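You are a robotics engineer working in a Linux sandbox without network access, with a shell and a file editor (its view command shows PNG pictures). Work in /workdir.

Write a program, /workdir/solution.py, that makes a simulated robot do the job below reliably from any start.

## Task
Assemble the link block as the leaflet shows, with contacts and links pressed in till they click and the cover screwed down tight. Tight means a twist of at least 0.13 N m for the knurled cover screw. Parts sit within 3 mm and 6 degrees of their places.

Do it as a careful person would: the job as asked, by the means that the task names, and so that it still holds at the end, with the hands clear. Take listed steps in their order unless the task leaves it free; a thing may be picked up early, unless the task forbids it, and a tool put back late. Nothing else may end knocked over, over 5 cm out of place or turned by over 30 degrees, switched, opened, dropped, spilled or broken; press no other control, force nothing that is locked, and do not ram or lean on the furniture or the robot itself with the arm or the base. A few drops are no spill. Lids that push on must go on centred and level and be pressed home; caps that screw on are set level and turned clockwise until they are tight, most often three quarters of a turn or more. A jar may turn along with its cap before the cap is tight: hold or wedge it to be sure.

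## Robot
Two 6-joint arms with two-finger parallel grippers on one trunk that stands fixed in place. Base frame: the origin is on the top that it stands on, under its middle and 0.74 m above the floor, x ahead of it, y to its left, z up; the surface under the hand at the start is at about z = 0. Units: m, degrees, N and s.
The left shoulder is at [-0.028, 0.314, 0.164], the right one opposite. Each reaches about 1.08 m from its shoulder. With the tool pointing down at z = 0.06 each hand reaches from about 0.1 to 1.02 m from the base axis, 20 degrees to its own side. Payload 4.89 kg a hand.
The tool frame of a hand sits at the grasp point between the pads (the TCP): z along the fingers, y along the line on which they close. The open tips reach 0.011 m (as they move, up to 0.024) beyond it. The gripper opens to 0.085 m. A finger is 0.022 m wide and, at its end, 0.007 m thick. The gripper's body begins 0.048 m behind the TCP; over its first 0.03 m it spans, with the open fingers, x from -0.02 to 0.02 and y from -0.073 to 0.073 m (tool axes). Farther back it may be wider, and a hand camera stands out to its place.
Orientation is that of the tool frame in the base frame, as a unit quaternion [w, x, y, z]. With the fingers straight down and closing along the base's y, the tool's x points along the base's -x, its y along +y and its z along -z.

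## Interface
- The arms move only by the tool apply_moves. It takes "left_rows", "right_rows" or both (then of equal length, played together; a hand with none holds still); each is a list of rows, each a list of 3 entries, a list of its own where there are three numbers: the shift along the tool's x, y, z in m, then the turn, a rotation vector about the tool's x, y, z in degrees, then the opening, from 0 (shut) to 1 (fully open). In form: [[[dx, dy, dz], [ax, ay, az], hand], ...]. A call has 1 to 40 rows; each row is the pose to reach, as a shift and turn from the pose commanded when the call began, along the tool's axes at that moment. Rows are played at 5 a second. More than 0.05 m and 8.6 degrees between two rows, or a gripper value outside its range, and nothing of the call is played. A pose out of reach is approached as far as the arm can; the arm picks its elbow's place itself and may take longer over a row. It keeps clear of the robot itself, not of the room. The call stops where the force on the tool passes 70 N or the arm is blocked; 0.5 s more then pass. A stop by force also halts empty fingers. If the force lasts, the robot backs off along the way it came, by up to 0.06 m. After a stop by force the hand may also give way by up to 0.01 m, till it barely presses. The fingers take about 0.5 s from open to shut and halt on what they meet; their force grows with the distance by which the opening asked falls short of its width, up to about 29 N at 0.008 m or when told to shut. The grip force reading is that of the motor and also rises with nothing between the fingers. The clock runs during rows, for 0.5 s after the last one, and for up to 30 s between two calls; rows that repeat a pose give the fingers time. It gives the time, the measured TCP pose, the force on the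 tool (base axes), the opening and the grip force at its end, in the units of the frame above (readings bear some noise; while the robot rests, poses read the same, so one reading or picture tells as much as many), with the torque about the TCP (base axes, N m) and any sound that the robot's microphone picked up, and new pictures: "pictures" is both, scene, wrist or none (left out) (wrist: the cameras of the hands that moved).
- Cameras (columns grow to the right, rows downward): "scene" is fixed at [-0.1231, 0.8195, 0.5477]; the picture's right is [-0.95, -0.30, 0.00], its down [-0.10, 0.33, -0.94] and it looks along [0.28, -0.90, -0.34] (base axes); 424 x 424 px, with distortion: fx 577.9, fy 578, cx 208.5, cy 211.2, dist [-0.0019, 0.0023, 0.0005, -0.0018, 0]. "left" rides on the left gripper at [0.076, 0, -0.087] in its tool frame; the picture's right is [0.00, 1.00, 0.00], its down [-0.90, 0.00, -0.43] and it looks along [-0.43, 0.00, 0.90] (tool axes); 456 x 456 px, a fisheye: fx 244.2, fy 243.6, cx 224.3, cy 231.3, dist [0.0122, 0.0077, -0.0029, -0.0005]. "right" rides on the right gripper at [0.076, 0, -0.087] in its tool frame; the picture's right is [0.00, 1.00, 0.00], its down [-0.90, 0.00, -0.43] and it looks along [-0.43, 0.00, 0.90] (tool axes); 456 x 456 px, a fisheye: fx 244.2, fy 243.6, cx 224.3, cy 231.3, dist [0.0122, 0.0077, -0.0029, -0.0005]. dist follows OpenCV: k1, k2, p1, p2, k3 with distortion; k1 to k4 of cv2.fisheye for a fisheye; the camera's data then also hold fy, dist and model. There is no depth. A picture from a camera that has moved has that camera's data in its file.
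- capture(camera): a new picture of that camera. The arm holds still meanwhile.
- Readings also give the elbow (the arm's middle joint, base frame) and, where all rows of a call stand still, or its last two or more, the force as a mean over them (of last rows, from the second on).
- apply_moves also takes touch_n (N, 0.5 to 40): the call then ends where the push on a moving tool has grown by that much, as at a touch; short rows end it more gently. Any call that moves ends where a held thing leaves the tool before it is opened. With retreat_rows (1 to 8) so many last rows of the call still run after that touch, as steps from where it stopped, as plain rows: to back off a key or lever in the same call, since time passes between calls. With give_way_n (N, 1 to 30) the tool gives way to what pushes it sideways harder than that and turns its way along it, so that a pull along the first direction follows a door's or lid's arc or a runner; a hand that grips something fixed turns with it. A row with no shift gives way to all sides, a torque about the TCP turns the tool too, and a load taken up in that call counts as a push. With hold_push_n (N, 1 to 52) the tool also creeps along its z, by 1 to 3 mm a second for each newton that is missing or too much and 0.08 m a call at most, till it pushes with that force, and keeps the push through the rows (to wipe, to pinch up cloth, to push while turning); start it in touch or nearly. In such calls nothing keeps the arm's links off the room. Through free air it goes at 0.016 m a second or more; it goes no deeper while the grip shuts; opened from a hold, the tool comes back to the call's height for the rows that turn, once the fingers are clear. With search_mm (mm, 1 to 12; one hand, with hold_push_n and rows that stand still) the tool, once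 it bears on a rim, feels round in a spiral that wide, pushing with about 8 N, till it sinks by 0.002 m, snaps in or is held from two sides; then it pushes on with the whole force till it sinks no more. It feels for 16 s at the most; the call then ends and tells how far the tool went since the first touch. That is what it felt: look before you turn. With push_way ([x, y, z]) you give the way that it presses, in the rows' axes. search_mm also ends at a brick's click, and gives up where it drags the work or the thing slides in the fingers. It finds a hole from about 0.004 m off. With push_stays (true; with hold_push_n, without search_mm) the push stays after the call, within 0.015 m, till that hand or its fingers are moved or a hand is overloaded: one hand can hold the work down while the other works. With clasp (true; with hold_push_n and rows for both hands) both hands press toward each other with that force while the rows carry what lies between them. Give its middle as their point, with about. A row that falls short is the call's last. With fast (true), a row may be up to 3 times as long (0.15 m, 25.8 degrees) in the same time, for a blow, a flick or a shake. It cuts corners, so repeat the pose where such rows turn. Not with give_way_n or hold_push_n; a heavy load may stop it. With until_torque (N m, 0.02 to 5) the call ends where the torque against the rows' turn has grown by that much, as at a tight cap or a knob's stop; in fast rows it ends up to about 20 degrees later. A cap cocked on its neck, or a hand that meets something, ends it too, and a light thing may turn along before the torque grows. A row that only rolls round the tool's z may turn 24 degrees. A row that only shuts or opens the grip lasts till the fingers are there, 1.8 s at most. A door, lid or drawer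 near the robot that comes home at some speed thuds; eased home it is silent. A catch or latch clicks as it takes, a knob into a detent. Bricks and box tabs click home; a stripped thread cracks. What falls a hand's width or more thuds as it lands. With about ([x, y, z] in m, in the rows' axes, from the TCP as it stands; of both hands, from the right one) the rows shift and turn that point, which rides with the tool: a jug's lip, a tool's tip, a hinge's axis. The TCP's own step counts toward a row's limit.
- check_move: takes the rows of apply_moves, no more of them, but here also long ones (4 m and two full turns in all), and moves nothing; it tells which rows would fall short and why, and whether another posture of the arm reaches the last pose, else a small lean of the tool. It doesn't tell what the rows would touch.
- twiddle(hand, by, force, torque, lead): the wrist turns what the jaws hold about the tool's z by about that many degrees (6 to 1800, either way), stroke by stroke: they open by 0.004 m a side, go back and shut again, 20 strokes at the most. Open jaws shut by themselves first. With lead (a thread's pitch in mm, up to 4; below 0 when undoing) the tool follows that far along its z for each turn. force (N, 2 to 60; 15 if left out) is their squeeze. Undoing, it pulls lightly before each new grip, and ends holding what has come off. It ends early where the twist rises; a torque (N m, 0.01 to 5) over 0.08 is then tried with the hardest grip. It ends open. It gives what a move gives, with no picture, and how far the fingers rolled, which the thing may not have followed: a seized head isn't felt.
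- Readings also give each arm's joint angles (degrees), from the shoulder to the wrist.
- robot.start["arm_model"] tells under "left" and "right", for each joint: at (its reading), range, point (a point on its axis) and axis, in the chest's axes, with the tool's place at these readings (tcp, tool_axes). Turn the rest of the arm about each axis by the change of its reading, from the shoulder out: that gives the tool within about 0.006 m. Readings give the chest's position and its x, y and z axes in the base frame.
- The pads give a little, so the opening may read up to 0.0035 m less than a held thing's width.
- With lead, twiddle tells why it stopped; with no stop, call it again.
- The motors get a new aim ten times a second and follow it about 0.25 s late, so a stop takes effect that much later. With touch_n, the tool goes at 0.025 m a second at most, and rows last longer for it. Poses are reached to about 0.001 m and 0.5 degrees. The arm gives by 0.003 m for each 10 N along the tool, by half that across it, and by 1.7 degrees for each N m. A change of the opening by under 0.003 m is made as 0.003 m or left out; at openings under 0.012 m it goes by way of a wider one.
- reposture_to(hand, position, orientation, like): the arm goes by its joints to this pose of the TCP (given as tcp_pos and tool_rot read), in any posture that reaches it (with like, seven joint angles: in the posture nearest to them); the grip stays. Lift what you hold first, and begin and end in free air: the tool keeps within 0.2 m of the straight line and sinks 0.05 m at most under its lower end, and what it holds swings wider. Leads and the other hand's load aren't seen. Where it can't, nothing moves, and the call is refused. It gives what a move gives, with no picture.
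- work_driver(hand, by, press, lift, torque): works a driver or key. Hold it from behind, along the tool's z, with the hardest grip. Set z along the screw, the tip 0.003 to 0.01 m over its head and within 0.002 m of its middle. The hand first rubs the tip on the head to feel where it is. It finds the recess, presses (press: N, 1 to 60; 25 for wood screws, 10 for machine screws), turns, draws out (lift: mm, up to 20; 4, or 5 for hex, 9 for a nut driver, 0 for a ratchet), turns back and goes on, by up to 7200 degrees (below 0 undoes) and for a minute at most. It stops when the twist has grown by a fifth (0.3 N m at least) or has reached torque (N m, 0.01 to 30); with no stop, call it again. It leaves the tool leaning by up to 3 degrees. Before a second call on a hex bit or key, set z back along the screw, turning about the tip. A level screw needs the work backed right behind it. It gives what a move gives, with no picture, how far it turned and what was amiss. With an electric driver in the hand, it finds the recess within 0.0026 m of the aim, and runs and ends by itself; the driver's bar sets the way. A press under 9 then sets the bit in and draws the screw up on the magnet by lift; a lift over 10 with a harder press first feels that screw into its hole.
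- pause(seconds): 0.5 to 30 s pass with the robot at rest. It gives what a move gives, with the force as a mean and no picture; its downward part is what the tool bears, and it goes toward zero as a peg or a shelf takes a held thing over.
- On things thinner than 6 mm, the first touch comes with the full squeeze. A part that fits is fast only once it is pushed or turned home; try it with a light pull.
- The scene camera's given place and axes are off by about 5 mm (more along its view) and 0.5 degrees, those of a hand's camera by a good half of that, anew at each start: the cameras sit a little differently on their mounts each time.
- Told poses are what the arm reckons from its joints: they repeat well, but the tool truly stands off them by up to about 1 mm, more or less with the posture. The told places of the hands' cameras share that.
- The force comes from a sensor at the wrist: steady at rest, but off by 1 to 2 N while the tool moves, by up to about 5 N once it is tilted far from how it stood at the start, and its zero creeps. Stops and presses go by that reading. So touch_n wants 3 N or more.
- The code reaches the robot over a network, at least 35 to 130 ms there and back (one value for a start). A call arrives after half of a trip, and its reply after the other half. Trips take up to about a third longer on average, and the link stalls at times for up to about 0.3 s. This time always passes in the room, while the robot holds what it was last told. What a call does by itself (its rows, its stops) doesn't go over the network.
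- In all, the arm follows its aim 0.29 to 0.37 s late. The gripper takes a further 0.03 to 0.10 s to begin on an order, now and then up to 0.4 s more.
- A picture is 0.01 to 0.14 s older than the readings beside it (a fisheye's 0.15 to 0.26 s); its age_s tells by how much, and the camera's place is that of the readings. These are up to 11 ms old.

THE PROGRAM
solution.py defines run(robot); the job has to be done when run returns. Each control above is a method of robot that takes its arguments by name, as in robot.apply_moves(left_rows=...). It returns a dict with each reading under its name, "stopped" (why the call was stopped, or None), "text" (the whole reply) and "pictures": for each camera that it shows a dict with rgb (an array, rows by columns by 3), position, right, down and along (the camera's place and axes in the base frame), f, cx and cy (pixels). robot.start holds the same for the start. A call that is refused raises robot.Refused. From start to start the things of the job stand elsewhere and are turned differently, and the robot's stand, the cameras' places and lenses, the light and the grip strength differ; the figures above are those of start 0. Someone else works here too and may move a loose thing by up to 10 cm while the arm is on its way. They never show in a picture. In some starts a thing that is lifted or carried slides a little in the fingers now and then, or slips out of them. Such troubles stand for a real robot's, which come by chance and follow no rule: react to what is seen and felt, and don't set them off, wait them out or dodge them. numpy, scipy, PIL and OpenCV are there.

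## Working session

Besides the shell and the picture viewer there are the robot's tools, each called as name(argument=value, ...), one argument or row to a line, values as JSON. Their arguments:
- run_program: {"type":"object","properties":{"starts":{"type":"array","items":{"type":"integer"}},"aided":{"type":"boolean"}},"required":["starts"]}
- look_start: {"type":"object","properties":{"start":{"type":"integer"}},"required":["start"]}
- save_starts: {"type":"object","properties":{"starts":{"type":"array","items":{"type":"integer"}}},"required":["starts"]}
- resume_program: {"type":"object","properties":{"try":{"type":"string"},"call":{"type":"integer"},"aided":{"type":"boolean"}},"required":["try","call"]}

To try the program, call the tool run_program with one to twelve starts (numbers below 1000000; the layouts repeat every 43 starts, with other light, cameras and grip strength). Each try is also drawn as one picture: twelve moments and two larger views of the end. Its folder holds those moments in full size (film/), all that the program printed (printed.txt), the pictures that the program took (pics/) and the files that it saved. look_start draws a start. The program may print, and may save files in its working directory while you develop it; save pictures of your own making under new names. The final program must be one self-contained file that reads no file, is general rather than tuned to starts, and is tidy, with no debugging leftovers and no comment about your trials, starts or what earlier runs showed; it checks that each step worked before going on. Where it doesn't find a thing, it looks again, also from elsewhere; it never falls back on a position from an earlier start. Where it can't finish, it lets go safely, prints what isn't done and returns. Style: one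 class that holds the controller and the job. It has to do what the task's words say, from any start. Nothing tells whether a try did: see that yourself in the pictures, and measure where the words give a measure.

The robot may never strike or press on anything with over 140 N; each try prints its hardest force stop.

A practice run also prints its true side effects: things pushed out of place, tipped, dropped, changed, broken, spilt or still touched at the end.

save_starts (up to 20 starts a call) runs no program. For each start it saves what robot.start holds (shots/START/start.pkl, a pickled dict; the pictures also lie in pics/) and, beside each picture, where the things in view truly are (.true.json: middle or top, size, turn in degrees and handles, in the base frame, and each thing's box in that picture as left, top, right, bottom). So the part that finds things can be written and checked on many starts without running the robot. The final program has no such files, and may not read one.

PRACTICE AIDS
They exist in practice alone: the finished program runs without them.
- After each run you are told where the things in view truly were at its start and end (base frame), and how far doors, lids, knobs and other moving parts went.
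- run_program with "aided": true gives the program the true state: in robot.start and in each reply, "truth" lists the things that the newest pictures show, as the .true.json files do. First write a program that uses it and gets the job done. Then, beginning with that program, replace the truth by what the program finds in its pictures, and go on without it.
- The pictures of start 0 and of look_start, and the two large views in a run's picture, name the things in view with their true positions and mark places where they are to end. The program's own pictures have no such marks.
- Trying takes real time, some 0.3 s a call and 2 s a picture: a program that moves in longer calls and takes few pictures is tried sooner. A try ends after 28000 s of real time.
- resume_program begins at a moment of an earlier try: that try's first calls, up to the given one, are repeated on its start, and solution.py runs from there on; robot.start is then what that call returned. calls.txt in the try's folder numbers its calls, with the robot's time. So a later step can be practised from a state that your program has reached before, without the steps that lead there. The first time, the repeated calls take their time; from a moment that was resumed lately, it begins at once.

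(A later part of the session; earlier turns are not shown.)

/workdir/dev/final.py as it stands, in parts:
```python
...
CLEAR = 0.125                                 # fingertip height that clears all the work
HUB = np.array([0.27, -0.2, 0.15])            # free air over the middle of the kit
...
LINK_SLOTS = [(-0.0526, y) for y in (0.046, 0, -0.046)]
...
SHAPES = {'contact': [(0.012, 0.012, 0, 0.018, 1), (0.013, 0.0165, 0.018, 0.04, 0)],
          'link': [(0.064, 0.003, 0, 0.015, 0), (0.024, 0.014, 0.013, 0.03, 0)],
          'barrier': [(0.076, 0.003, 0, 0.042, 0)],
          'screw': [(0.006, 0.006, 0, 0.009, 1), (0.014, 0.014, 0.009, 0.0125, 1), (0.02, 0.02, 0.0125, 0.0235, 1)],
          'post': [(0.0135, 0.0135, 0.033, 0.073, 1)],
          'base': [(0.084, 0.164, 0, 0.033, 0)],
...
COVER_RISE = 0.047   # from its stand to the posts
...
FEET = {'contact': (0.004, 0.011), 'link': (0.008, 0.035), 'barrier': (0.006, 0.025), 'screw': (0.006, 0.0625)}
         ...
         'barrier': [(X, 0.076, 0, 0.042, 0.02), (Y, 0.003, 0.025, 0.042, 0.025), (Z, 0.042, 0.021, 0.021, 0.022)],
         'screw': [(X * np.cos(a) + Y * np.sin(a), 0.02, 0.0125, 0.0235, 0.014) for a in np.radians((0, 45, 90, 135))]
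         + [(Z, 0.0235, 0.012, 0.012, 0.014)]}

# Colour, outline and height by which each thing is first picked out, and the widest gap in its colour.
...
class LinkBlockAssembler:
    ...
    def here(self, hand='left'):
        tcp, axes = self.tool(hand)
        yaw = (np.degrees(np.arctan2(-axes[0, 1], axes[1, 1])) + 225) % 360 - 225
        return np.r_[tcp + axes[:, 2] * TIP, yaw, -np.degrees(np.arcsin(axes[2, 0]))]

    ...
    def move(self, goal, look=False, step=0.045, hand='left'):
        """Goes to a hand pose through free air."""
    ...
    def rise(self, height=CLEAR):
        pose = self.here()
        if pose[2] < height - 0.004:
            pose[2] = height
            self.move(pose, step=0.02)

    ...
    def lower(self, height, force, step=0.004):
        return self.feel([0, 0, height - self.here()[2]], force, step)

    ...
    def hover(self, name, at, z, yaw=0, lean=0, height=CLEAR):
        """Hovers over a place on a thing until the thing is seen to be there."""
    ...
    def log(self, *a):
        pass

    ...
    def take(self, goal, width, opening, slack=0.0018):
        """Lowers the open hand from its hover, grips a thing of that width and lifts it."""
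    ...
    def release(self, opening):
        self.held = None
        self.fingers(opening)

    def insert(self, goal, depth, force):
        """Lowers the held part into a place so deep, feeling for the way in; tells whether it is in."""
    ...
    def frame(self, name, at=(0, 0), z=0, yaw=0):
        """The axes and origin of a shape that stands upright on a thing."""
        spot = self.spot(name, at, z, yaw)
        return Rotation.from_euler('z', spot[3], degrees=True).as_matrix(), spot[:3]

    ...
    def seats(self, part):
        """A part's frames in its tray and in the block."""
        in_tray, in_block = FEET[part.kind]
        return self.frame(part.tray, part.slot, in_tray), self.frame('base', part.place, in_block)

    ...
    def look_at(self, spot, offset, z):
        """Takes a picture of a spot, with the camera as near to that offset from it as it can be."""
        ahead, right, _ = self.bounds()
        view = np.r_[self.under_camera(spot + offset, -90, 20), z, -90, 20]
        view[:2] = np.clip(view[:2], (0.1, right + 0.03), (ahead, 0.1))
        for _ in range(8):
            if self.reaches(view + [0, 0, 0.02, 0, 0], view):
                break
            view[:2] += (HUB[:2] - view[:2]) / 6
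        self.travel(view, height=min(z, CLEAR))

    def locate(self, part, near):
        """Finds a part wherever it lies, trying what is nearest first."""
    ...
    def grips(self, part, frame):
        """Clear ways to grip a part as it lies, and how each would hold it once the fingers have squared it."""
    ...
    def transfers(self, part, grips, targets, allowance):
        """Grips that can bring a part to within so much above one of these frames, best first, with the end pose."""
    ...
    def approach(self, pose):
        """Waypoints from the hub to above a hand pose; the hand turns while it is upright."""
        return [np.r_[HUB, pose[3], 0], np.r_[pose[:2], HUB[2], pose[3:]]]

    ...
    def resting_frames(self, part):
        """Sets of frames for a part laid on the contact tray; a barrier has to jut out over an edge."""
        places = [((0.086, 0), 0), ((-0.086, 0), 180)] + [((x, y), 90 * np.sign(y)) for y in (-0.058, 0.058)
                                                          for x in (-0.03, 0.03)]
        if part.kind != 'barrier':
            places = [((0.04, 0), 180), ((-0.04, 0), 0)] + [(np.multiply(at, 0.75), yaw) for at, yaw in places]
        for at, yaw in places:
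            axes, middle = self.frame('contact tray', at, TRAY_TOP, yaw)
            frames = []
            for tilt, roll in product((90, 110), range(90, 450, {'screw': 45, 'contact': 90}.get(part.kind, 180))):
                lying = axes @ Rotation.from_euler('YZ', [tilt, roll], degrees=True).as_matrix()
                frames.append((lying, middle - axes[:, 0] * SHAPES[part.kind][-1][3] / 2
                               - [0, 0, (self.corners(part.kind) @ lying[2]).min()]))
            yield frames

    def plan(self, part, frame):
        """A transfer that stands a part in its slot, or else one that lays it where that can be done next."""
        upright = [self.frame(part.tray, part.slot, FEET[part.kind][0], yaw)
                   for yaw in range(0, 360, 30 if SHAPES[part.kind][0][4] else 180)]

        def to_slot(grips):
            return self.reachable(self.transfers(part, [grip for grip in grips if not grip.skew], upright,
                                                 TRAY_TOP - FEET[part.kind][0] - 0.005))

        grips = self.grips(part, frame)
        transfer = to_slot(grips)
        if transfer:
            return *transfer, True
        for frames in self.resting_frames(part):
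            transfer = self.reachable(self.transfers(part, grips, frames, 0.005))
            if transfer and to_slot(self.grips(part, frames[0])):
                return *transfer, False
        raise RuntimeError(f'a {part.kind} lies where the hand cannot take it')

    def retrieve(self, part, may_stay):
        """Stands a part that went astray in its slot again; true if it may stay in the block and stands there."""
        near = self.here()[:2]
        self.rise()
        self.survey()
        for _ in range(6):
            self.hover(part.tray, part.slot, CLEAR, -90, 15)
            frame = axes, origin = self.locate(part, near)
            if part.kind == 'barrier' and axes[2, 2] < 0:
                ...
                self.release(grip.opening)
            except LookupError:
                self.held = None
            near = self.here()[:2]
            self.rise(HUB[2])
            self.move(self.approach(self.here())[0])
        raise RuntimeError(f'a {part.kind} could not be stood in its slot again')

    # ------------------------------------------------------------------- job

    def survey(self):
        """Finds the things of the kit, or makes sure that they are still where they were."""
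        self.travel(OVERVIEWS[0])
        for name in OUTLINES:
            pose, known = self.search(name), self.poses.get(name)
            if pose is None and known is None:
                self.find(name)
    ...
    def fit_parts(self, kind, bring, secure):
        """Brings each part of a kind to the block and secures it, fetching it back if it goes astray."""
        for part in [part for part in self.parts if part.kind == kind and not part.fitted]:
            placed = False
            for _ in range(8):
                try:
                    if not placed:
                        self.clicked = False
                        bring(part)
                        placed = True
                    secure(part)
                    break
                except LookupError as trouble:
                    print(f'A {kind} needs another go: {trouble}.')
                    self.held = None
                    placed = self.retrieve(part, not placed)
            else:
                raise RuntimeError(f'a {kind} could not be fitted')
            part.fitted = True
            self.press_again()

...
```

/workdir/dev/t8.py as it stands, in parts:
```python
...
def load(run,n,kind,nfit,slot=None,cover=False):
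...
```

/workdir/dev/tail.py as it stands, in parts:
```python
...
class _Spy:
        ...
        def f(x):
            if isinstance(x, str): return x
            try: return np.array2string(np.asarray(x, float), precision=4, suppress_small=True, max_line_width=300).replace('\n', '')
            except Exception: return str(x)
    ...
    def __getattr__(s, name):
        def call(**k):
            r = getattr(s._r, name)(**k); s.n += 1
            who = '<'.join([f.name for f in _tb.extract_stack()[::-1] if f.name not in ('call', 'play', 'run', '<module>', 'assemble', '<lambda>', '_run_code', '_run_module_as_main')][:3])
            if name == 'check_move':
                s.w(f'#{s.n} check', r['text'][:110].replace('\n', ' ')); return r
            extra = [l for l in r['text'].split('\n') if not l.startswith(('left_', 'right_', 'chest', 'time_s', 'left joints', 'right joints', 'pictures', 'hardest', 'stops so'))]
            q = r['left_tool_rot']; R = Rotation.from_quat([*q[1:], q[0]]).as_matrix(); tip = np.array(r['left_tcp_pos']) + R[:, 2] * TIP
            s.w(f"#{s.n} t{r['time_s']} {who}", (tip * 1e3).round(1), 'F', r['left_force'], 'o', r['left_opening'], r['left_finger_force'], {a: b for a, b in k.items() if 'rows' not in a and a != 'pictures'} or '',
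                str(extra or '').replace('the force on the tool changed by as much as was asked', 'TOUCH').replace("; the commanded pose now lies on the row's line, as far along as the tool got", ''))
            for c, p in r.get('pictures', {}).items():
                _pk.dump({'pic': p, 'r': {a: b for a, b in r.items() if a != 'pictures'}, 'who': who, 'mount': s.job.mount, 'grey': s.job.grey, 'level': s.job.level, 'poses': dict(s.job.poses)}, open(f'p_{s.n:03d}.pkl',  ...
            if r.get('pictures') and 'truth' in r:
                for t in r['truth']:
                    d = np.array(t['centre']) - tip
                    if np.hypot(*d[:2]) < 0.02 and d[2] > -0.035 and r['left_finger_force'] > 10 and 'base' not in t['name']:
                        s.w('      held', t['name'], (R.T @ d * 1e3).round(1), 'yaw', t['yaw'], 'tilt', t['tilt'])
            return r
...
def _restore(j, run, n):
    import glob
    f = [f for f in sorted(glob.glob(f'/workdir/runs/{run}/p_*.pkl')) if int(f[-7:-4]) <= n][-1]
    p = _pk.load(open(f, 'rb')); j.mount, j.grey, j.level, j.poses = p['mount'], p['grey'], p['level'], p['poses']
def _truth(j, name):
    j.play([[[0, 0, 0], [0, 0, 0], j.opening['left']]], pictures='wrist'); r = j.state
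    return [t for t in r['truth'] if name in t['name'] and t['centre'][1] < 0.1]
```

View /workdir/v/a.png

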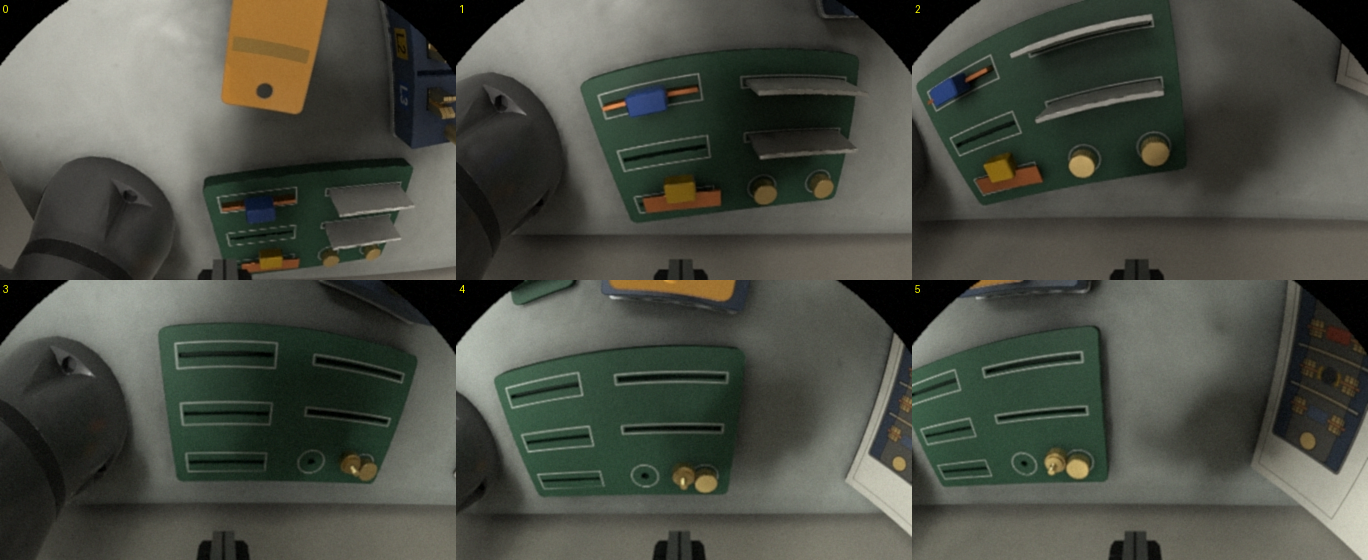

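```bash
cd /workdir; sed -n '/#332 /,$p' runs/034_start27/log.txt | cut -c1-130 | awk '{$1="";print}' | sort | uniq -c | sort -rn | head -20; python3 - <<'E'
import sys; sys.path.insert(0,'/workdir/dev')
from t8 import *
j,part,fr=load('034_start27',331,'link',7)
ls=[p for p in j.parts if p.kind=='link']; ls[0].slot,ls[1].slot,ls[2].slot=LINK_SLOTS[1],LINK_SLOTS[2],LINK_SLOTS[0]
g=j.grips(part,fr)
up=[j.frame(part.tray, part.slot, FEET[part.kind][0], yaw) for yaw in (0,180)]
seen=set()
for gr,end in j.transfers(part,[x for x in g if not x.skew],up,0.003):
    k=(round(gr.pose[3]),gr.pose[4],round(end[3]),round(end[4]))
    if k not in seen: seen.add(k); print(gr.pose*[1e3,1e3,1e3,1,1],end*[1e3,1e3,1e3,1,1],gr.width,round(gr.merit,2))
for frames in list(j.resting_frames(part))[:3]:
  print('rest')
  seen=set()
  for gr,end in j.transfers(part,[x for x in j.grips(part,frames[0]) if not x.skew],up,0.003):
    k=(round(gr.pose[3]),gr.pose[4],round(end[3]),round(end[4]))
    if k not in seen: seen.add(k); print(gr.pose*[1e3,1e3,1e3,1,1],end*[1e3,1e3,1e3,1,1],gr.width,round(gr.merit,2))
E
```

```text
     57  check every row is in reach
     24  check left hand would fall short: row 5, 6, 7, 8, 9, 10, 11 (row 5: joint 6 at its end (1 is at the shoulder); short
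     23  check left hand would fall short: row 5, 6, 7, 8, 9, 10 (row 5: joint 6 at its end (1 is at the shoulder); short by
      3  check left hand would fall short: row 4, 5, 6, 7 (row 4: the arm would meet the robot's body; short by 0.015 m and 0
      2  check left hand would fall short: row 6 (row 6: the arm would meet the robot's body; short by 0.005 m and 0.0 degree
      2  check left hand would fall short: row 4, 6 (row 4: the arm would meet the robot's body; short by 0.006 m and 0.0 deg
      2  check left hand would fall short: row 4, 5, 6, 7 (row 4: the arm would meet the robot's body; short by 0.025 m and 0
      2  check left hand would fall short: row 4, 5, 6, 7 (row 4: the arm would meet the robot's body; short by 0.012 m and 0
      2  check left hand would fall short: row 4, 5, 6, 7 (row 4: the arm would meet the robot's body; short by 0.007 m and 0
      1  t644.3 move<travel<withdraw [ 359.2 -199.8 230.6] F [-0.3 0.6 -0.3] o 0.0421 0.
      1  t631.3 move<retrieve<fit_parts [ 270.4 -200.1 150. ] F [ 0.4 -0.1 -0.5] o 0.0421 0.
      1  check left hand would fall short: row 7 (row 7: the arm would meet the robot's body; short by 0.012 m and 0.0 degree
      1  check left hand would fall short: row 6 (row 6: the arm would meet the robot's body; short by 0.012 m and 0.0 degree
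      1  check left hand would fall short: row 6 (row 6: the arm would meet the robot's body; short by 0.009 m and 0.0 degree
      1  check left hand would fall short: row 5, 6, 7 (row 5: the arm would meet the robot's body; short by 0.021 m and 0.0
[ 235.9  -466.77   24.72   97.68  -50.  ] [ 230.43 -476.36   23.5   -79.5    39.51] 0.024 0.73
[ 235.87 -466.52   24.04   97.68  -45.  ] [ 230.55 -477.03   23.98  -79.5    44.51] 0.024 0.74
[ 235.87 -466.52   24.04  -82.32   45.  ] [ 230.55 -477.03   23.98  100.5   -44.51] 0.024 0.74
[ 235.83 -466.24   23.74  -82.32   40.  ] [ 230.61 -477.33   24.66  100.5   -49.51] 0.024 0.69
[ 235.83 -466.24   23.74   97.68  -40.  ] [ 230.61 -477.33   24.05  -79.5    45.  ] 0.024 0.69
[ 235.26 -461.98   22.53  -82.32   35.  ] [ 230.83 -478.55   28.32  100.5   -50.  ] 0.024 0.65
rest
rest
rest
```

```bash
cd /workdir; python3 - <<'E'
import sys; sys.path.insert(0,'/workdir/dev')
from t8 import *
j,part,fr=load('034_start27',331,'link',7)
print(j.poses)
ls=[p for p in j.parts if p.kind=='link']; ls[0].slot,ls[1].slot,ls[2].slot=LINK_SLOTS[1],LINK_SLOTS[2],LINK_SLOTS[0]
up=[j.frame(part.tray, part.slot, FEET[part.kind][0], yaw) for yaw in (0,180)]
for frames in list(j.resting_frames(part)):
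  G=[x for x in j.grips(part,frames[0]) if not x.skew]
  print('rest',frames[0][1]*1e3,frames[0][0][:,2],len(G))
  seen=set()
  for gr,end in j.transfers(part,G,up,0.02):
    k=(round(gr.pose[3]),gr.pose[4],round(end[3]),round(end[4]))
    if k not in seen and len(seen)<3: seen.add(k); print('   ',gr.pose*[1e3,1e3,1e3,1,1],end*[1e3,1e3,1e3,1,1],gr.width,round(gr.merit,2),gr.foot*1e3)
E
```

```text
{'right arm': array([ 0.06, -0.42,  0.  ,  0.  ]), 'base': array([ 0.34, -0.22, -0.  , 19.82]), 'contact tray': array([ 0.3 , -0.02, -0.  ,  4.54]), 'link tray': array([ 0.27, -0.42, -0.  , 10.5 ]), 'cover': array([ 0.22, -0.22, -0.  , -5.77]), 'stand': array([ 0.22, -0.22, -0.  , -5.77])}
rest [351.8  -19.46  22.69] [-1.   -0.08  0.  ] 48
rest [242.15 -28.17  22.69] [1.   0.08 0.  ] 207
rest [346.32 -19.9   22.69] [1.   0.08 0.  ] 44
rest [247.63 -27.73  22.69] [-1.   -0.08  0.  ] 243
    [ 232.01  -28.97   24.59 -175.46  -50.  ] [ 230.37 -476.04   23.49  -79.5    40.  ] 0.024 0.67 [ 8.61 -0.   13.23]
    [ 231.47  -29.02   23.19 -175.46  -40.  ] [ 230.62 -477.42   24.05  -79.5    45.  ] 0.024 0.71 [12.09 -0.   10.8 ]
    [ 231.75  -28.99   23.92 -175.46  -45.  ] [ 230.49 -476.7    24.05  -79.5    45.  ] 0.024 0.68 [10.39  0.   12.13]
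rest [276.8  -54.01  22.69] [ 0.08 -1.    0.  ] 245
    [278.42 -74.45  22.41  94.54  35.  ] [ 230.77 -478.19   28.33  100.5   -50.  ] 0.024 0.61 [-16.96  -0.    11.54]
    [276.9  -55.26  18.48 -85.46 -40.  ] [ 231.48 -482.05   25.71  -79.5    45.  ] 0.064 0.56 [ 3.66 -0.   -2.41]
rest [321.66 -50.44  22.69] [ 0.08 -1.    0.  ] 223
    [323.26 -70.59  23.19 -85.46 -40.  ] [ 230.62 -477.42   28.03  -79.5    45.  ] 0.024 0.56 [15.15  0.   13.38]
rest [272.29   2.81  22.69] [-0.08  1.    0.  ] 158
rest [317.15   6.38  22.69] [-0.08  1.    0.  ] 158
```

```bash
cd /workdir; ls shots | tr '\n' ' '; python3 - <<'E'
import json,glob,numpy as np
fs=sorted(glob.glob('/workdir/shots/*/pics/*scene*.true.json'),key=lambda f:int(f.split('/')[3]))
d=json.load(open(fs[0])); T=d if isinstance(d,list) else d.get('things',d)
print([ (t['name']) for t in T]); 
for t in T:
    if 'leaf' in t['name'] or 'easel' in t['name'] or 'stand' in t['name']: print(t)
E
```

```text
0 1 10 11 12 13 14 15 16 17 18 19 2 20 21 22 23 24 25 26 27 28 29 3 30 31 32 33 34 35 36 37 38 39 4 5 6 7 8 9 ['blue contact base', 'white phase barrier', 'white phase barrier', 'amber clear cover', 'heavy fork contact', 'heavy fork contact', 'heavy fork contact', 'heavy fork contact', 'heavy fork contact', 'heavy fork contact', 'red blade link', 'yellow blade link', 'blue blade link', 'knurled cover screw', 'knurled cover screw', 'link block leaflet']
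{'name': 'link block leaflet', 'centre': [0.543, -0.283, 0.133], 'size': [0.42, 0.193, 0.265], 'yaw': -94.0, 'tilt': 0, 'foot_top_z': [0.0, 0.265], 'box': [-11, 118, 158, 293]}
```

```bash
cd /workdir; cat dev/held.py | head -30; grep -H "held" runs/0[2-3]*/log.txt | grep -v "left the tool" | awk '{t=$NF; if (t>6) print}' | cut -c1-140 | head -40; grep -h "  held" runs/03*/log.txt | wc -l
```

```text
import sys,glob,re,numpy as np
for pat in sys.argv[1:]:
  for f in sorted(glob.glob(f'/workdir/runs/{pat}/log.txt')):
    out=[];last=''
    for l in open(f):
        if l.startswith('#'): last=l
        m=re.match(r'\s+held (.*?) \[(.*?)\] yaw (\S+) tilt (\S+)',l)
        if m and 'hover' in last:
            v=np.array(m[2].split(),float); k=m[1].split()[-1]
            ref={'contact':3,'link':2.5,'barrier':-8,'cover':-4.5,'screw':3}.get(k,0)
            if abs(v[2]-ref)>2.8 or float(m[4])>=3 or abs(v[0])>2.5: out.append(f"{last.split()[0]} {k} {v} t{m[4]}")
    print(f.split('/')[-2],out)
runs/020_start10/log.txt:#27 t59.6 insert<fit_contact<g [ 385.2 -193.7   35.4] F [ 0.4 -0.8  2.4] o 0.0129 37.6 {'hold_push_n': 17, 'search_
runs/020_start10/log.txt:#46 t99.8 insert<fit_contact<g [ 397.8 -231.6   36.5] F [-0.2 -1.   1.4] o 0.0133 37.6 {'hold_push_n': 17, 'search_
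runs/020_start10/log.txt:#65 t134.0 insert<fit_contact<g [ 409.8 -267.5   36.1] F [0.  0.3 2.8] o 0.0129 37.8 {'hold_push_n': 17, 'search_mm
runs/020_start10/log.txt:#84 t167.8 insert<fit_contact<g [ 343.2 -207.7   37.9] F [-0.2 -1.3  2.8] o 0.0129 37.7 {'hold_push_n': 17, 'search
runs/020_start10/log.txt:#103 t201.4 insert<fit_contact<g [ 355.7 -244.4   37.2] F [-0.3 -0.7  2.3] o 0.0129 38.3 {'hold_push_n': 17, 'searc
runs/020_start10/log.txt:#145 t278.0 insert<fit_link<g [ 364.2 -199.6   57.4] F [ 0.  -0.1  1.7] o 0.0241 37.7 {'hold_push_n': 15, 'search_m
runs/020_start10/log.txt:#164 t310.9 insert<fit_link<g [ 376.7 -238.    55.9] F [ 0.1 -0.2  1.7] o 0.0241 37.8 {'hold_push_n': 15, 'search_m
runs/020_start10/log.txt:#183 t342.8 insert<fit_link<g [ 389.1 -274.9   65.2] F [ 0.2 -0.2  2.7] o 0.0234 38.4 {'hold_push_n': 15, 'search_m
runs/020_start10/log.txt:#198 t372.2 insert<fit_barrier<g [ 371.6 -218.3   56.1] F [-1.9  2.4  3.4] o 0.0028 32.7 {'hold_push_n': 9, 'search
runs/020_start10/log.txt:#219 t414.7 insert<fit_barrier<g [ 383.9 -256.8   58.6] F [ 0.4 -2.   2.4] o 0.0032 32.8 {'hold_push_n': 9, 'search
runs/020_start10/log.txt:#254 t482.1 insert<fit_screw<g [ 359.9 -166.5   84.1] F [0.2 0.7 2. ] o 0.0196 38.2 {'hold_push_n': 9, 'search_mm':
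runs/020_start10/log.txt:      held knurled cover screw [0.3 0.3 2.8] yaw 149. tilt 20.
runs/020_start10/log.txt:      held knurled cover screw [-0.   0.1  2.5] yaw 150. tilt 20.
runs/020_start10/log.txt:      held knurled cover screw [-0.4  0.5  2.3] yaw 150. tilt 20.
runs/020_start10/log.txt:      held knurled cover screw [ 1.  -0.4  2.9] yaw 59. tilt 20.
runs/020_start2/log.txt:#27 t62.0 insert<fit_contact<g [ 370.7 -214.1   35.9] F [ 0.9 -0.8  0.9] o 0.0129 28. {'hold_push_n': 17, 'search_mm
runs/020_start2/log.txt:#65 t137.5 insert<fit_contact<g [ 357.6 -292.9   36.3] F [ 2.3  0.3 -4.4] o 0.0129 27.8 {'hold_push_n': 17, 'search_
runs/020_start2/log.txt:#84 t177.7 insert<fit_contact<g [ 326.  -207.9   38.2] F [ 1.7 -0.7  0.9] o 0.0129 27.8 {'hold_push_n': 17, 'search_
runs/020_start2/log.txt:#145 t291.1 insert<fit_link<g [ 347.8 -211.6   56.9] F [ 0.5 -0.9  1.9] o 0.024 27.5 {'hold_push_n': 15, 'search_mm'
runs/020_start2/log.txt:#202 t397.3 insert<fit_barrier<g [ 344.9 -229.7   58.1] F [0.5 0.5 1.1] o 0.0027 23. {'hold_push_n': 9, 'search_mm':
runs/020_start2/log.txt:#222 t439.7 insert<fit_barrier<g [ 337.1 -269.1   58.7] F [ 1.4 -0.1  1. ] o 0.0027 23.1 {'hold_push_n': 9, 'search_
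runs/020_start2/log.txt:#242 t479.6 insert<fit_cover<g [ 342.1 -249.4   75.2] F [0.3 1.  1. ] o 0.018 28.2 {'hold_push_n': 9, 'search_mm': 5
runs/020_start2/log.txt:#257 t512.4 insert<fit_screw<g [ 352.5 -181.7   84. ] F [ 2.3 -0.8  0.6] o 0.0195 27.9 {'hold_push_n': 9, 'search_mm
runs/020_start2/log.txt:      held knurled cover screw [1.9 0.1 2.7] yaw 148. tilt 21.
runs/020_start2/log.txt:      held knurled cover screw [ 2.  -0.1  3.4] yaw 148. tilt 21.
runs/020_start2/log.txt:      held knurled cover screw [ 2.7 -0.2  2.6] yaw 149. tilt 20.
runs/020_start2/log.txt:      held knurled cover screw [1.8 0.6 2.6] yaw 59. tilt 20.
runs/020_start4/log.txt:#27 t60.9 insert<fit_contact<g [ 393.3 -209.8   36.5] F [ 0.9 -0.4  1.3] o 0.0127 43.9 {'hold_push_n': 17, 'search_m
runs/020_start4/log.txt:#84 t167.1 insert<fit_contact<g [ 348.9 -212.6   36.9] F [ 1.8 -0.5 -1.8] o 0.0127 43.9 {'hold_push_n': 17, 'search_
runs/020_start4/log.txt:#145 t279.0 insert<fit_link<g [ 370.7 -210.6   56.9] F [ 0.  -0.1  0.3] o 0.0239 43.9 {'hold_push_n': 15, 'search_mm
runs/020_start4/log.txt:#202 t409.4 insert<fit_barrier<g [ 369.4 -230.7   56.9] F [-0.9  1.  -2. ] o 0.0029 38.4 {'hold_push_n': 9, 'search_
runs/020_start4/log.txt:#222 t444.6 insert<fit_barrier<g [ 370.6 -271.2   57.4] F [-0.8 -1.9 -0.3] o 0.0029 38.5 {'hold_push_n': 9, 'search_
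runs/020_start4/log.txt:#242 t484.8 insert<fit_cover<g [ 368.9 -250.8   75.8] F [-0.1 -1.5  0.3] o 0.0177 43.7 {'hold_push_n': 9, 'search_mm
runs/020_start4/log.txt:#257 t518.6 insert<fit_screw<g [ 371.  -180.4   83.6] F [-0.6  1.2  0.6] o 0.0195 43.8 {'hold_push_n': 9, 'search_mm
runs/020_start4/log.txt:      held knurled cover screw [0.3 0.8 3.5] yaw 149. tilt 20.
runs/020_start4/log.txt:      held knurled cover screw [0.9 0.3 3.7] yaw 149. tilt 21.
runs/020_start4/log.txt:      held knurled cover screw [0.8 0.8 4.2] yaw 149. tilt 21.
runs/020_start4/log.txt:      held knurled cover screw [1.4 0.6 4. ] yaw 59. tilt 20.
runs/020_start5/log.txt:#53 t104.3 insert<fit_contact<g [ 361.8 -235.7   37. ] F [ 1.1 -1.   0.9] o 0.0129 26.5 {'hold_push_n': 17, 'search_
runs/020_start5/log.txt:#72 t138.8 insert<fit_contact<g [ 368.4 -275.6   37.4] F [ 0.4 -1.3  0.9] o 0.0133 26.8 {'hold_push_n': 17, 'search_
230
```

```bash
cd /workdir; python3 dev/held.py '029_*' '030_*' '031_*' '032_*' '033_*' '034_*' | grep -v '\[\]' | cut -c1-420
```

```text
030_start10 ['#123 contact [ 0.2  0.1 15.4] t0.', '#258 barrier [ 0.1 -0.  -8.4] t3.', '#265 barrier [-0.1 -0.2 -8. ] t4.', '#297 barrier [-1.4 -0.3 -9.4] t5.', '#305 barrier [-1.2  0.1 -8.8] t5.', '#313 barrier [-1.   0.3 -9.7] t6.', '#345 barrier [-1.1 -0.  -8.7] t4.', '#352 barrier [-1.5 -0.6 -8.5] t4.', '#360 barrier [-1.3  0.6 -9.1] t5.', '#393 barrier [-0.7 -0.1 -7.8] t4.', '#401 barrier [-0.9  0.6 -8.5] t5.', 
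030_start13 ['#181 link [ 5.6 -0.6 13.3] t16.']
030_start14 ['#193 link [ 3.4  0.4 11.5] t0.', '#246 barrier [-0.5  0.1 -9.2] t3.']
030_start2 ['#164 link [ 2.9 -0.3  5.1] t0.', '#248 barrier [-0.2  0.6 -8. ] t3.', '#256 barrier [-0.1 -0.1 -7.7] t4.', '#263 barrier [ 1.   0.4 -8.9] t11.']
031_start13 ['#216 barrier [-3.2 -0.2 -7.5] t0.']
031_start14 ['#89 contact [-6.5  0.  18.5] t19.', '#179 link [ 2.9 -0.5 10.6] t0.']
031_start15 ['#199 barrier [-0.3 -0.5 -2.6] t0.', '#225 barrier [-2.6 -0.4 -7.9] t0.']
031_start2 ['#162 link [2.9 0.5 5. ] t1.', '#290 screw [2.8 0.2 3.1] t3.']
034_start19 ['#295 link [3.1 0.4 3. ] t1.', '#502 screw [2.8 0.1 3.9] t0.']
034_start24 ['#245 barrier [-1.5 -1.2 -7.8] t4.', '#293 barrier [ 0.8 -0.9 -7.7] t3.']
034_start25 ['#369 barrier [ 0.8  0.4 -8.5] t4.', '#470 screw [ 3.1 -0.   2.7] t2.', '#498 screw [ 2.9 -0.1  2. ] t2.']
034_start26 ['#379 barrier [-0.8  0.2 -8.2] t3.']
034_start27 ['#299 link [0.  0.2 3. ] t4.']
```

```bash
cd /workdir; cp dev/final.py dev/final_v3a.py; python3 - <<'E'
s=open('dev/final.py').read()
def rep(a,b,n=1):
    global s
    assert s.count(a)==n,(a,s.count(a))
    s=s.replace(a,b)
rep("""         'screw': [(X * np.cos(a) + Y * np.sin(a), 0.02, 0.0125, 0.0235, 0.014) for a in np.radians((0, 45, 90, 135))]
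         + [(Z, 0.0235, 0.012, 0.012, 0.014)]}
""","""         'screw': [(Z, 0.0235, 0.012, 0.012, 0.014)]
         + [(X * np.cos(angle) + Y * np.sin(angle), *hold) for angle in np.radians((0, 45, 90, 135))
            for hold in ((0.02, 0.0125, 0.0235, 0.014), (0.006, 0, 0.009, 0.006))]}
""")
rep("""            frames = []
            for tilt, roll in product((90, 110), range(90, 450, {'screw': 45, 'contact': 90}.get(part.kind, 180))):
""","""            frames, tilts = [], (90, 110, 180) if part.kind == 'screw' else (90, 110)
            for tilt, roll in product(tilts, range(90, 450, {'screw': 45, 'contact': 90}.get(part.kind, 180))):
""")
rep("""            places = [((0.04, 0), 180), ((-0.04, 0), 0)] + [(np.multiply(at, 0.75), yaw) for at, yaw in places]
""","""            y = 0 if part.kind == 'contact' else -0.015
            places = [((0.04, y), 180), ((-0.04, y), 0)] + [(np.multiply(at, 0.75), yaw) for at, yaw in places]
""")
rep('''    def plan(self, part, frame):
        """A transfer that stands a part in its slot, or else one that lays it where that can be done next."""
        upright = [self.frame(part.tray, part.slot, FEET[part.kind][0], yaw)
                   for yaw in range(0, 360, 30 if SHAPES[part.kind][0][4] else 180)]
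''','''    def vacated(self, part):
        """The parts of this one's kind whose slots are free, itself among them."""
        return [other for other in self.parts if other.kind == part.kind and (other.fitted or other is part)]

    def plan(self, part, frame):
        """A transfer that stands a part in a free slot, or else one that lays it where that can be done next."""
        upright = [self.frame(part.tray, other.slot, FEET[part.kind][0], yaw) for other in self.vacated(part)
                   for yaw in range(0, 360, 30 if SHAPES[part.kind][0][4] else 180)]
''')
a=s.index("    def retrieve(self, part, may_stay):"); b=s.index("    # ------------------------------------------------------------------- job")
s=s[:a]+'''    def transfer(self, part, frame):
        """Takes a part as it lies and sets it down in a slot or on the way there."""
        self.opening['left'] = 1 if part.kind == 'barrier' else 0.5
        self.move(np.r_[HUB, -90, 0])
        grip, end, upright = self.plan(part, frame)
        self.log('plan', grip.pose, grip.width, grip.skew, grip.merit, end, upright)
        self.opening['left'] = grip.opening
        for waypoint in self.approach(grip.pose):
            self.move(waypoint)
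        self.take(grip.pose, grip.width, grip.opening, 0.005)
        for waypoint in self.approach(grip.pose)[::-1] + self.approach(end):
            self.move(waypoint)
        if upright:
            self.insert(end, 0.008, 4)
        else:
            self.move(end + [0, 0, 0.04, 0, 0], step=0.02)
            self.lower(end[2] - 0.006, 4, 0.003)
        self.release(grip.opening)

    def retrieve(self, part, may_stay, regrip):
        """Stands a part that went astray in a slot again; true if it may stay in the block and stands there."""
        near = self.here()[:2]
        self.rise()
        self.survey()
        for _ in range(7):
            self.hover(part.tray, part.slot, CLEAR, -90, 20)
            axes, origin = self.locate(part, near)
            if part.kind == 'barrier' and axes[2, 2] < 0:
                axes, origin = axes * (1, -1, -1), origin + axes[:, 2] * SHAPES['barrier'][0][3]
            nearest = min(self.vacated(part), key=lambda other: np.linalg.norm(self.seats(other)[0][1] - origin))
            part.slot, nearest.slot = nearest.slot, part.slot
            in_tray, in_block = [axes[2, 2] > np.cos(np.radians(tilt)) and np.linalg.norm((origin - seat)[:2]) < 0.005
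                                 and origin[2] < seat[2] + proud
                                 for (_, seat), tilt, proud in zip(self.seats(part), (10, 13), (0.0045, 0.008))]
            if not regrip and (in_tray or in_block and may_stay):
                return not in_tray
            regrip = False
            try:
                self.transfer(part, (axes, origin))
            except LookupError:
                self.held = None
            near = self.here()[:2]
            self.rise(HUB[2])
            self.move(self.approach(self.here())[0])
        raise RuntimeError(f'a {part.kind} could not be stood in a slot again')

'''+s[b:]
rep("""            for _ in range(8):
                try:
                    if not placed:""","""            for attempt in range(9):
                try:
                    if not placed:""")
rep("placed = self.retrieve(part, not placed)","placed = self.retrieve(part, may_stay=not placed, regrip=attempt % 3 == 2)")
open('dev/final.py','w').write(s)
t=open('dev/tail.py').read()
t=t.replace("'poses': dict(s.job.poses)}","'poses': dict(s.job.poses), 'parts': s.job.parts, 'raised': s.job.raised, 'models': s.job.models}")
t=t.replace("p['level'], p['poses']\n","p['level'], p['poses']\n    for k in ('parts', 'raised', 'models'):\n        if k in p: setattr(j, k, p[k])\n")
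open('dev/tail.py','w').write(t)
E
cat > dev/entry_r.py <<'E'
def DEV_ENTRY(j):
    _restore(j, RUN, N)
    for p in j.parts[:NFIT]: p.fitted = True
    if NFIT >= 11: j.raised['cover'] = COVER_RISE
    if SLOTS:
        for p, k in zip(j.parts[6:9], SLOTS): p.slot = LINK_SLOTS[k]
    j.opening['left'] = 0
    print(j.retrieve(j.parts[NFIT], True, False))
E
(cat dev/final.py dev/tail.py dev/entry_r.py; echo "RUN,N,NFIT,SLOTS='034_start26',516,11,None") > solution.py; sed -n 1,5p runs/034_start26/calls.txt; tail -3 runs/034_start26/calls.txt; python3 dev/rec.py 034_start16 | tail -12
```

```text
1 1.5 s apply_moves
2 3.0 s apply_moves
3 5.0 s apply_moves
4 6.9 s apply_moves
5 9.5 s apply_moves
533 912.2 s check_move
534 912.3 s check_move
535 915.5 s apply_moves
    #91 locate contact at [177. -83.  24.] err [ 0.  1. -0.] tilt 2/0 az 86 0.64
  #119 DROP 0.063
    #130 locate contact at [272.  15.  24.] err [ 1.  0. -0.] tilt 0/0 az 6 0.76
  #178 DROP 0.0784
    #189 locate contact at [159. -17.  30.] err [ 1.  0. -2.] tilt 12/13 az 51 0.81
    #202 locate contact at [159. -17.  30.] err [ 1.  0. -2.] tilt 12/13 az 54 0.79
    #215 locate contact at [159. -17.  30.] err [ 0.  1. -2.] tilt 12/13 az 48 0.81
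    #228 locate contact at [159. -17.  30.] err [ 1. -0. -3.] tilt 12/13 az 49 0.77
    #241 locate contact at [159. -17.  30.] err [ 1.  0. -3.] tilt 12/13 az 50 0.82
    #254 locate contact at [159. -17.  30.] err [ 1.  0. -3.] tilt 12/13 az 52 0.83
    #267 locate contact at [159. -17.  30.] err [ 1.  0. -2.] tilt 12/13 az 48 0.81
    #280 locate contact at [159. -17.  30.] err [ 1. -0. -3.] tilt 12/13 az 54 0.84
```

```bash
cd /workdir; grep -E '^(516|189|331) ' runs/034_start26/calls.txt runs/034_start16/calls.txt runs/034_start27/calls.txt; cat > dev/entry_r.py <<'E'
def DEV_ENTRY(j):
    import re
    def at(run, n): return float([l for l in open(f'/workdir/runs/{run}/calls.txt') if l.startswith(f'{n} ')][0].split()[1])
    RUN, N, NFIT, SLOTS = min(CASES, key=lambda c: abs(at(c[0], c[1]) - j.state['time_s']))
    _restore(j, RUN, N)
    if NFIT is not None:
        for p in j.parts[:NFIT]: p.fitted = True
        if NFIT >= 11: j.raised['cover'] = COVER_RISE
    if SLOTS:
        for p, k in zip(j.parts[6:9], SLOTS): p.slot = LINK_SLOTS[k]
    j.opening['left'] = 0
    print(j.retrieve([p for p in j.parts if not p.fitted][0], True, False))
E
(cat dev/final.py dev/tail.py dev/entry_r.py; echo "CASES=[('034_start26',516,11,None),('034_start16',189,5,None),('034_start27',331,7,(1,2,0))]") > solution.py; grep -c 'secure_contact\|click_home' runs/034_start16/log.txt; grep '>> press' runs/034_start16/log.txt | wc -l
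```

```text
runs/034_start26/calls.txt:189 353.3 s apply_moves
runs/034_start26/calls.txt:331 566.2 s apply_moves
runs/034_start26/calls.txt:516 905.7 s apply_moves
runs/034_start16/calls.txt:189 353.4 s apply_moves
runs/034_start27/calls.txt:189 380.4 s apply_moves
runs/034_start27/calls.txt:331 627.6 s apply_moves
10
5
```

resume_program(
  try="034_start26",
  call=516,
  aided=true,
)

```text
start 26: the program ran to its end; ended at 937 s after 19 calls; force stops 0; side effects: none; picture: runs/035_start26/film.png
truly, at the start (base frame, m): blue contact base middle [0.34, -0.248, 0.036], turned -95.0 degrees; white phase barrier middle [0.292, -0.382, 0.027], turned -89.0 degrees; white phase barrier middle [0.292, -0.424, 0.027], turned -89.0 degrees; amber clear cover middle [0.226, -0.247, 0.032], turned -86.0 degrees; heavy fork contact middle [0.126, -0.031, 0.024], turned -46.0 degrees; heavy fork contact middle [0.134, -0.096, 0.024], turned -104.0 degrees; heavy fork contact middle [0.185, -0.023, 0.024], turned -72.0 degrees; heavy fork contact middle [0.194, -0.089, 0.024], turned -55.0 degrees; heavy fork contact middle [0.245, -0.015, 0.024], turned -61.0 degrees; heavy fork contact middle [0.253, -0.081, 0.024], turned -41.0 degrees; red blade link middle [0.19, -0.429, 0.023], turned -89.0 degrees; yellow blade link middle [0.191, -0.475, 0.023], turned -89.0 degrees; blue blade link middle [0.19, -0.383, 0.023], turned -89.0 degrees; knurled cover screw middle [0.267, -0.472, 0.018], turned 41.0 degrees; knurled cover screw middle [0.321, -0.471, 0.018], turned 61.0 degrees; black pressure gauge middle [0.354, 0.137, 0.041], turned -68.0 degrees
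truly, at the end (base frame, m): blue contact base middle [0.336, -0.245, 0.036], turned -99.0 degrees; amber clear cover middle [0.336, -0.245, 0.079], turned -99.0 degrees; knurled cover screw middle [0.331, -0.466, 0.028], turned 111.0 degrees; knurled cover screw middle [0.35, -0.471, 0.018], turned 58.0 degrees; green kit board middle [0.226, -0.247, 0.011], turned -86.0 degrees; green kit board middle [0.188, -0.056, 0.008], turned -82.0 degrees; green kit board middle [0.274, -0.427, 0.008], turned -90.0 degrees; link block leaflet middle [0.603, -0.267, 0.133], turned -88.0 degrees; black pressure gauge middle [0.354, 0.137, 0.041], turned -68.0 degrees; black kit board middle [0.292, 0.17, 0.008], turned -90.0 degrees
call
    r = getattr(s._r, name)(**k); s.n += 1
    return self._answer()
           ~~~~~~~~~~~~^^
Refused: row 1 steps farther than a row can; nothing moved
```

resume_program(
  try="034_start16",
  call=189,
  aided=true,
)

```text
start 16: the program ran to its end; ended at 432 s after 40 calls; force stops 0; side effects: none; picture: runs/036_start16/film.png
truly, at the start (base frame, m): blue contact base middle [0.369, -0.235, 0.036], turned -70.0 degrees; white phase barrier middle [0.343, -0.387, 0.027], turned -95.0 degrees; white phase barrier middle [0.339, -0.429, 0.027], turned -95.0 degrees; amber clear cover middle [0.224, -0.245, 0.032], turned -90.0 degrees; heavy fork contact middle [0.159, -0.02, 0.024], turned -36.0 degrees; heavy fork contact middle [0.178, -0.083, 0.024], turned -94.0 degrees; heavy fork contact middle [0.216, -0.002, 0.024], turned -62.0 degrees; heavy fork contact middle [0.235, -0.065, 0.024], turned -45.0 degrees; heavy fork contact middle [0.273, 0.016, 0.024], turned -51.0 degrees; heavy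 fork contact middle [0.293, -0.047, 0.024], turned -31.0 degrees; red blade link middle [0.237, -0.424, 0.023], turned -95.0 degrees; yellow blade link middle [0.233, -0.47, 0.023], turned -95.0 degrees; blue blade link middle [0.241, -0.378, 0.023], turned -95.0 degrees; knurled cover screw middle [0.309, -0.475, 0.018], turned 35.0 degrees; knurled cover screw middle [0.363, -0.479, 0.018], turned 55.0 degrees; link block leaflet middle [0.581, -0.226, 0.133], turned -87.0 degrees
truly, at the end (base frame, m): blue contact base middle [0.369, -0.234, 0.036], turned -70.0 degrees; white phase barrier middle [0.343, -0.387, 0.027], turned -95.0 degrees; white phase barrier middle [0.339, -0.429, 0.027], turned -95.0 degrees; amber clear cover middle [0.224, -0.245, 0.032], turned -90.0 degrees; heavy fork contact middle [0.178, -0.081, 0.024], turned -13.0 degrees; heavy fork contact middle [0.403, -0.264, 0.031], turned -70.0 degrees; heavy fork contact middle [0.348, -0.242, 0.031], turned -70.0 degrees; heavy fork contact middle [0.39, -0.227, 0.031], turned -70.0 degrees; heavy fork contact middle [0.335, -0.204, 0.031], turned -70.0 degrees; heavy fork contact middle [0.376, -0.189, 0.031], turned -70.0 degrees; red blade link middle [0.237, -0.424, 0.023], turned -95.0 degrees; yellow blade link middle [0.233, -0.47, 0.023], turned -95.0 degrees; blue blade link middle [0.241, -0.378, 0.023], turned -95.0 degrees; knurled cover screw middle [0.309, -0.475, 0.018], turned 35.0 degrees; knurled cover screw middle [0.363, -0.479, 0.018], turned 55.0 degrees; green kit board middle [0.224, -0.245, 0.011], turned -90.0 degrees
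False
```

resume_program(
  try="034_start27",
  call=331,
  aided=true,
)

```text
start 27: the program ran to its end; ended at 763 s after 101 calls; force stops 1, the hardest at 70 N; side effects: none; picture: runs/037_start27/film.png
truly, at the start (base frame, m): blue contact base middle [0.345, -0.225, 0.036], turned -70.0 degrees; white phase barrier middle [0.309, -0.368, 0.027], turned -80.0 degrees; white phase barrier middle [0.316, -0.409, 0.027], turned -80.0 degrees; amber clear cover middle [0.219, -0.221, 0.032], turned -96.0 degrees; heavy fork contact middle [0.236, 0.008, 0.024], turned -48.0 degrees; heavy fork contact middle [0.242, -0.058, 0.024], turned -106.0 degrees; heavy fork contact middle [0.296, 0.013, 0.024], turned -75.0 degrees; heavy fork contact middle [0.302, -0.053, 0.024], turned -57.0 degrees; heavy fork contact middle [0.356, 0.018, 0.024], turned -63.0 degrees; heavy fork contact middle [0.362, -0.048, 0.024], turned -43.0 degrees; red blade link middle [0.217, -0.432, 0.023], turned -80.0 degrees; yellow blade link middle [0.225, -0.477, 0.023], turned -80.0 degrees; blue blade link middle [0.208, -0.386, 0.023], turned -80.0 degrees; knurled cover screw middle [0.3, -0.461, 0.018], turned 50.0 degrees; knurled cover screw middle [0.353, -0.451, 0.018], turned 71.0 degrees; link block leaflet middle [0.584, -0.16, 0.133], turned -84.0 degrees
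truly, at the end (base frame, m): blue contact base middle [0.345, -0.225, 0.036], turned -70.0 degrees; white phase barrier middle [0.314, -0.369, 0.027], turned -80.0 degrees; white phase barrier middle [0.322, -0.41, 0.027], turned -79.0 degrees; amber clear cover middle [0.219, -0.221, 0.032], turned -96.0 degrees; heavy fork contact middle [0.338, -0.27, 0.031], turned -70.0 degrees; heavy fork contact middle [0.38, -0.255, 0.031], turned -70.0 degrees; heavy fork contact middle [0.325, -0.233, 0.031], turned 110.0 degrees; heavy fork contact middle [0.366, -0.218, 0.031], turned -70.0 degrees; heavy fork contact middle [0.311, -0.195, 0.031], turned -70.0 degrees; heavy fork contact middle [0.353, -0.18, 0.031], turned -70.0 degrees; red blade link middle [0.332, -0.187, 0.05], turned -70.0 degrees; yellow blade link middle [0.222, -0.432, 0.023], turned 100.0 degrees; blue blade link middle [0.213, -0.387, 0.023], turned -80.0 degrees; knurled cover screw middle [0.305, -0.462, 0.018], turned 50.0 degrees; knurled cover screw middle [0.358, -0.452, 0.018], turned 71.0 degrees; green kit board middle [0.275, -0.423, 0.008], turned -80.0 degrees
False
```

```bash
cd /workdir; cut -c1-260 runs/035_start26/log.txt | tail -42 | grep -v '^    ' ; python3 dev/rec.py 036_* 037_*
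```

```text
#6 check every row is in reach
#7 t920.0 move<travel<look_at [ 215.1 -465.1  110.4] F [-0.8 -0.4  0.9] o 0. 23.5  
#8 check every row is in reach
#9 t922.0 move<travel<look_at [ 324.5 -448.6  109.3] F [-1.7 -0.2  0.5] o 0. 23.1  
#10 check every row is in reach
#11 t923.8 move<travel<look_at [ 399.9 -464.6  110. ] F [-1.2  0.   0.4] o 0. 23.  
   >> locate [ 0.3245 -0.469 ] [ 0.3299 -0.4652  0.0392] [ 0.0128 -0.0075 -0.9999] [-0.8257 -0.5641 -0.0064] 1.2948
#12 t927.8 move<transfer<retrieve [ 270.2 -200.   149.9] F [-0.8 -0.1 -0.1] o 0.0432 0.1  
#13 check every row is in reach
#14 check every row is in reach
#15 check every row is in reach
#16 check every row is in reach
   >> plan [  0.3319  -0.4679   0.025  124.3434 -50.    ] 0.02 0. 0.1711 [   0.2266   -0.0662    0.0229 -172.7519   40.7697] 0.
#17 t934.6 move<transfer<retrieve [ 269.9 -200.   150.4] F [-0.4 -0.3  0.2] o 0.03 0.  
#18 t936.7 move<transfer<retrieve [ 271.6 -199.2  150.3] F [-0.9  0.1  0. ] o 0.03 0.2  ['left hand out of reach, approached as far as the arm can: row 7 (row 7: joint 6 at its end (1 is at the shoulder); short by 0.001 m and 8.0 degrees)']
Traceback (most recent call last):
  File "solution.py", line 1219, in run
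  File "solution.py", line 1242, in DEV_ENTRY
  File "solution.py", line 905, in retrieve
  File "solution.py", line 875, in transfer
  File "solution.py", line 172, in move
  File "solution.py", line 148, in play
  File "solution.py", line 1199, in call
Refused: row 1 steps farther than a row can; nothing moved

== 036_start16
    #11 locate contact at [159. -17.  30.] err [ 1.  0. -3.] tilt 12/13 az 54 0.80
    #14 plan [160. -18.  21.  70.  -5.] -> [175. -83.  18.  77.   6.] w,skew,merit,up 0.0165 0. 0.9413 1. checks 2
       insert [ 3.  2. -0.] search 1.
    #40 locate contact at [178. -81.  24.] err [ 0. -0. -1.] tilt 2/0 az 120 0.70
== 037_start27
    #14 locate link at [ 237. -467.   23.] err [-1. -0. -0.] tilt 90/90 az 97 0.89
    #36 plan [ 238. -480.   12.  -83.   10.] -> [351. -35.  12.   5.  10.] w,skew,merit,up 0.064 0. 0.995 0. checks 21
    #61 locate link at [337. -36.  23.] err [-1. -0. -0.] tilt 89/90 az -176 1.25
    #72 plan [ 335.  -36.   25. -176.  -50.] -> [ 222. -431.   24.  -79.   39.] w,skew,merit,up 0.024 0. 0.7162 1. checks 10
       insert [-0.  0.  5.] search 1.
    #101 locate link at [ 222. -432.   23.] err [-1. -0.  1.] tilt 1/3 az 120 0.67
```

```bash
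cd /workdir; grep -h -A7 'out of reach' runs/03[0-4]*/log.txt | cut -c1-290 | head -30
```

```text
#188 t338.7 feel<lower<take [ 202.1 -476.7   34.9] F [-0.4 -0.9  1.2] o 0.0359 0. {'touch_n': 6} ["left hand out of reach, approached as far as the arm can: row 11 (row 11: the arm would meet the robot's body; short by 0.006 m and 0.0 degrees)"]
#189 t340.0 fingers<take<pick [ 202.  -476.7   35.1] F [-0.4 -0.5  1.5] o 0.0241 23.8  
#190 t342.0 feel<take<pick [ 202.1 -476.7   55.3] F [-0.5 -1.1  0. ] o 0.0241 24.1 {'touch_n': 15} 
#191 t343.7 move<rise<take [ 203.2 -476.8  134.5] F [-0.4 -1.   0.6] o 0.0241 24.2  
#192 t347.0 move<travel<hover [ 385.5 -246.2  131.8] F [-0.5 -0.2  0.1] o 0.0241 24.4  
#193 t348.5 move<travel<hover [ 385.3 -246.2  105. ] F [-0.3 -0.1  0.3] o 0.0241 23.7  
      held yellow blade link [ 3.4  0.4 11.5] yaw -6. tilt 0.
   >> confirm base [ 0.3855 -0.2459 -0.0006 -6.3692] 0.668
--
#174 t329.0 feel<lower<take [ 207.1 -476.6   29.8] F [-0.8 -0.6  1.9] o 0.0359 0.1 {'touch_n': 6} ["left hand out of reach, approached as far as the arm can: row 12 (row 12: the arm would meet the robot's body; short by 0.004 m and 0.0 degrees)"]
#175 t330.3 fingers<take<pick [ 207.3 -476.7   29.9] F [-0.5 -0.7  1.6] o 0.0241 24.1  
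#176 t332.3 feel<take<pick [ 207.  -476.6   49.9] F [-0.9 -0.7 -0.2] o 0.0241 23.5 {'touch_n': 15} 
#177 t334.0 move<rise<take [ 207.1 -476.4  128.8] F [-0.4 -0.7  0.2] o 0.0241 23.5  
#178 t336.3 move<travel<hover [ 385.6 -245.4  127.5] F [-0.8 -1.2  0.4] o 0.0241 23.4  
#179 t337.8 move<travel<hover [ 385.6 -245.1  101.9] F [-0.9 -0.8  1. ] o 0.0241 23.3  
      held yellow blade link [ 2.9 -0.5 10.6] yaw -96. tilt 0.
   >> confirm base [ 0.385  -0.2457 -0.0002 -6.1523] 0.3816
--
#157 t299.2 feel<lower<take [ 207.  -478.2   28.3] F [ 0.4 -0.2  0.3] o 0.036 0. {'touch_n': 6} ["left hand out of reach, approached as far as the arm can: row 12 (row 12: the arm would meet the robot's body; short by 0.004 m and 0.0 degrees)"]
#158 t300.5 fingers<take<pick [ 207.2 -478.1   28.6] F [ 0.9 -0.4  1. ] o 0.024 27.4  
#159 t302.7 feel<take<pick [ 206.8 -478.1   48.2] F [ 0.7 -0.4 -0.7] o 0.024 27.7 {'touch_n': 15} 
#160 t304.4 move<rise<take [ 207.1 -478.   128.2] F [ 0.5 -0.8 -0.9] o 0.024 27.9  
#161 t306.6 move<travel<hover [ 341.4 -250.7  127.5] F [ 0.3 -1.2 -0.7] o 0.024 27.6  
#162 t308.1 move<travel<hover [ 341.4 -251.   101.7] F [ 0.7 -1.1  0. ] o 0.024 28.  
      held yellow blade link [2.9 0.5 5. ] yaw -100. tilt 1.
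   >> confirm base [ 0.3418 -0.2502 -0.0009 -9.1135] 0.2831
--
#407 t904.5 move<travel<hover [ 415.7 -473.4  132. ] F [ 0.4 -0.2  1.7] o 0.0244 0.2  ['left hand out of reach, approached as far as the arm can: row 12 (row 12: joint 3 at its end (1 is at the shoulder); short by 0.023 m and 6.0 degrees)']
   >> confirm link tray [ 0.3412 -0.4537 -0.0008  1.8965] 0.5607
#408 check every row is in reach
```

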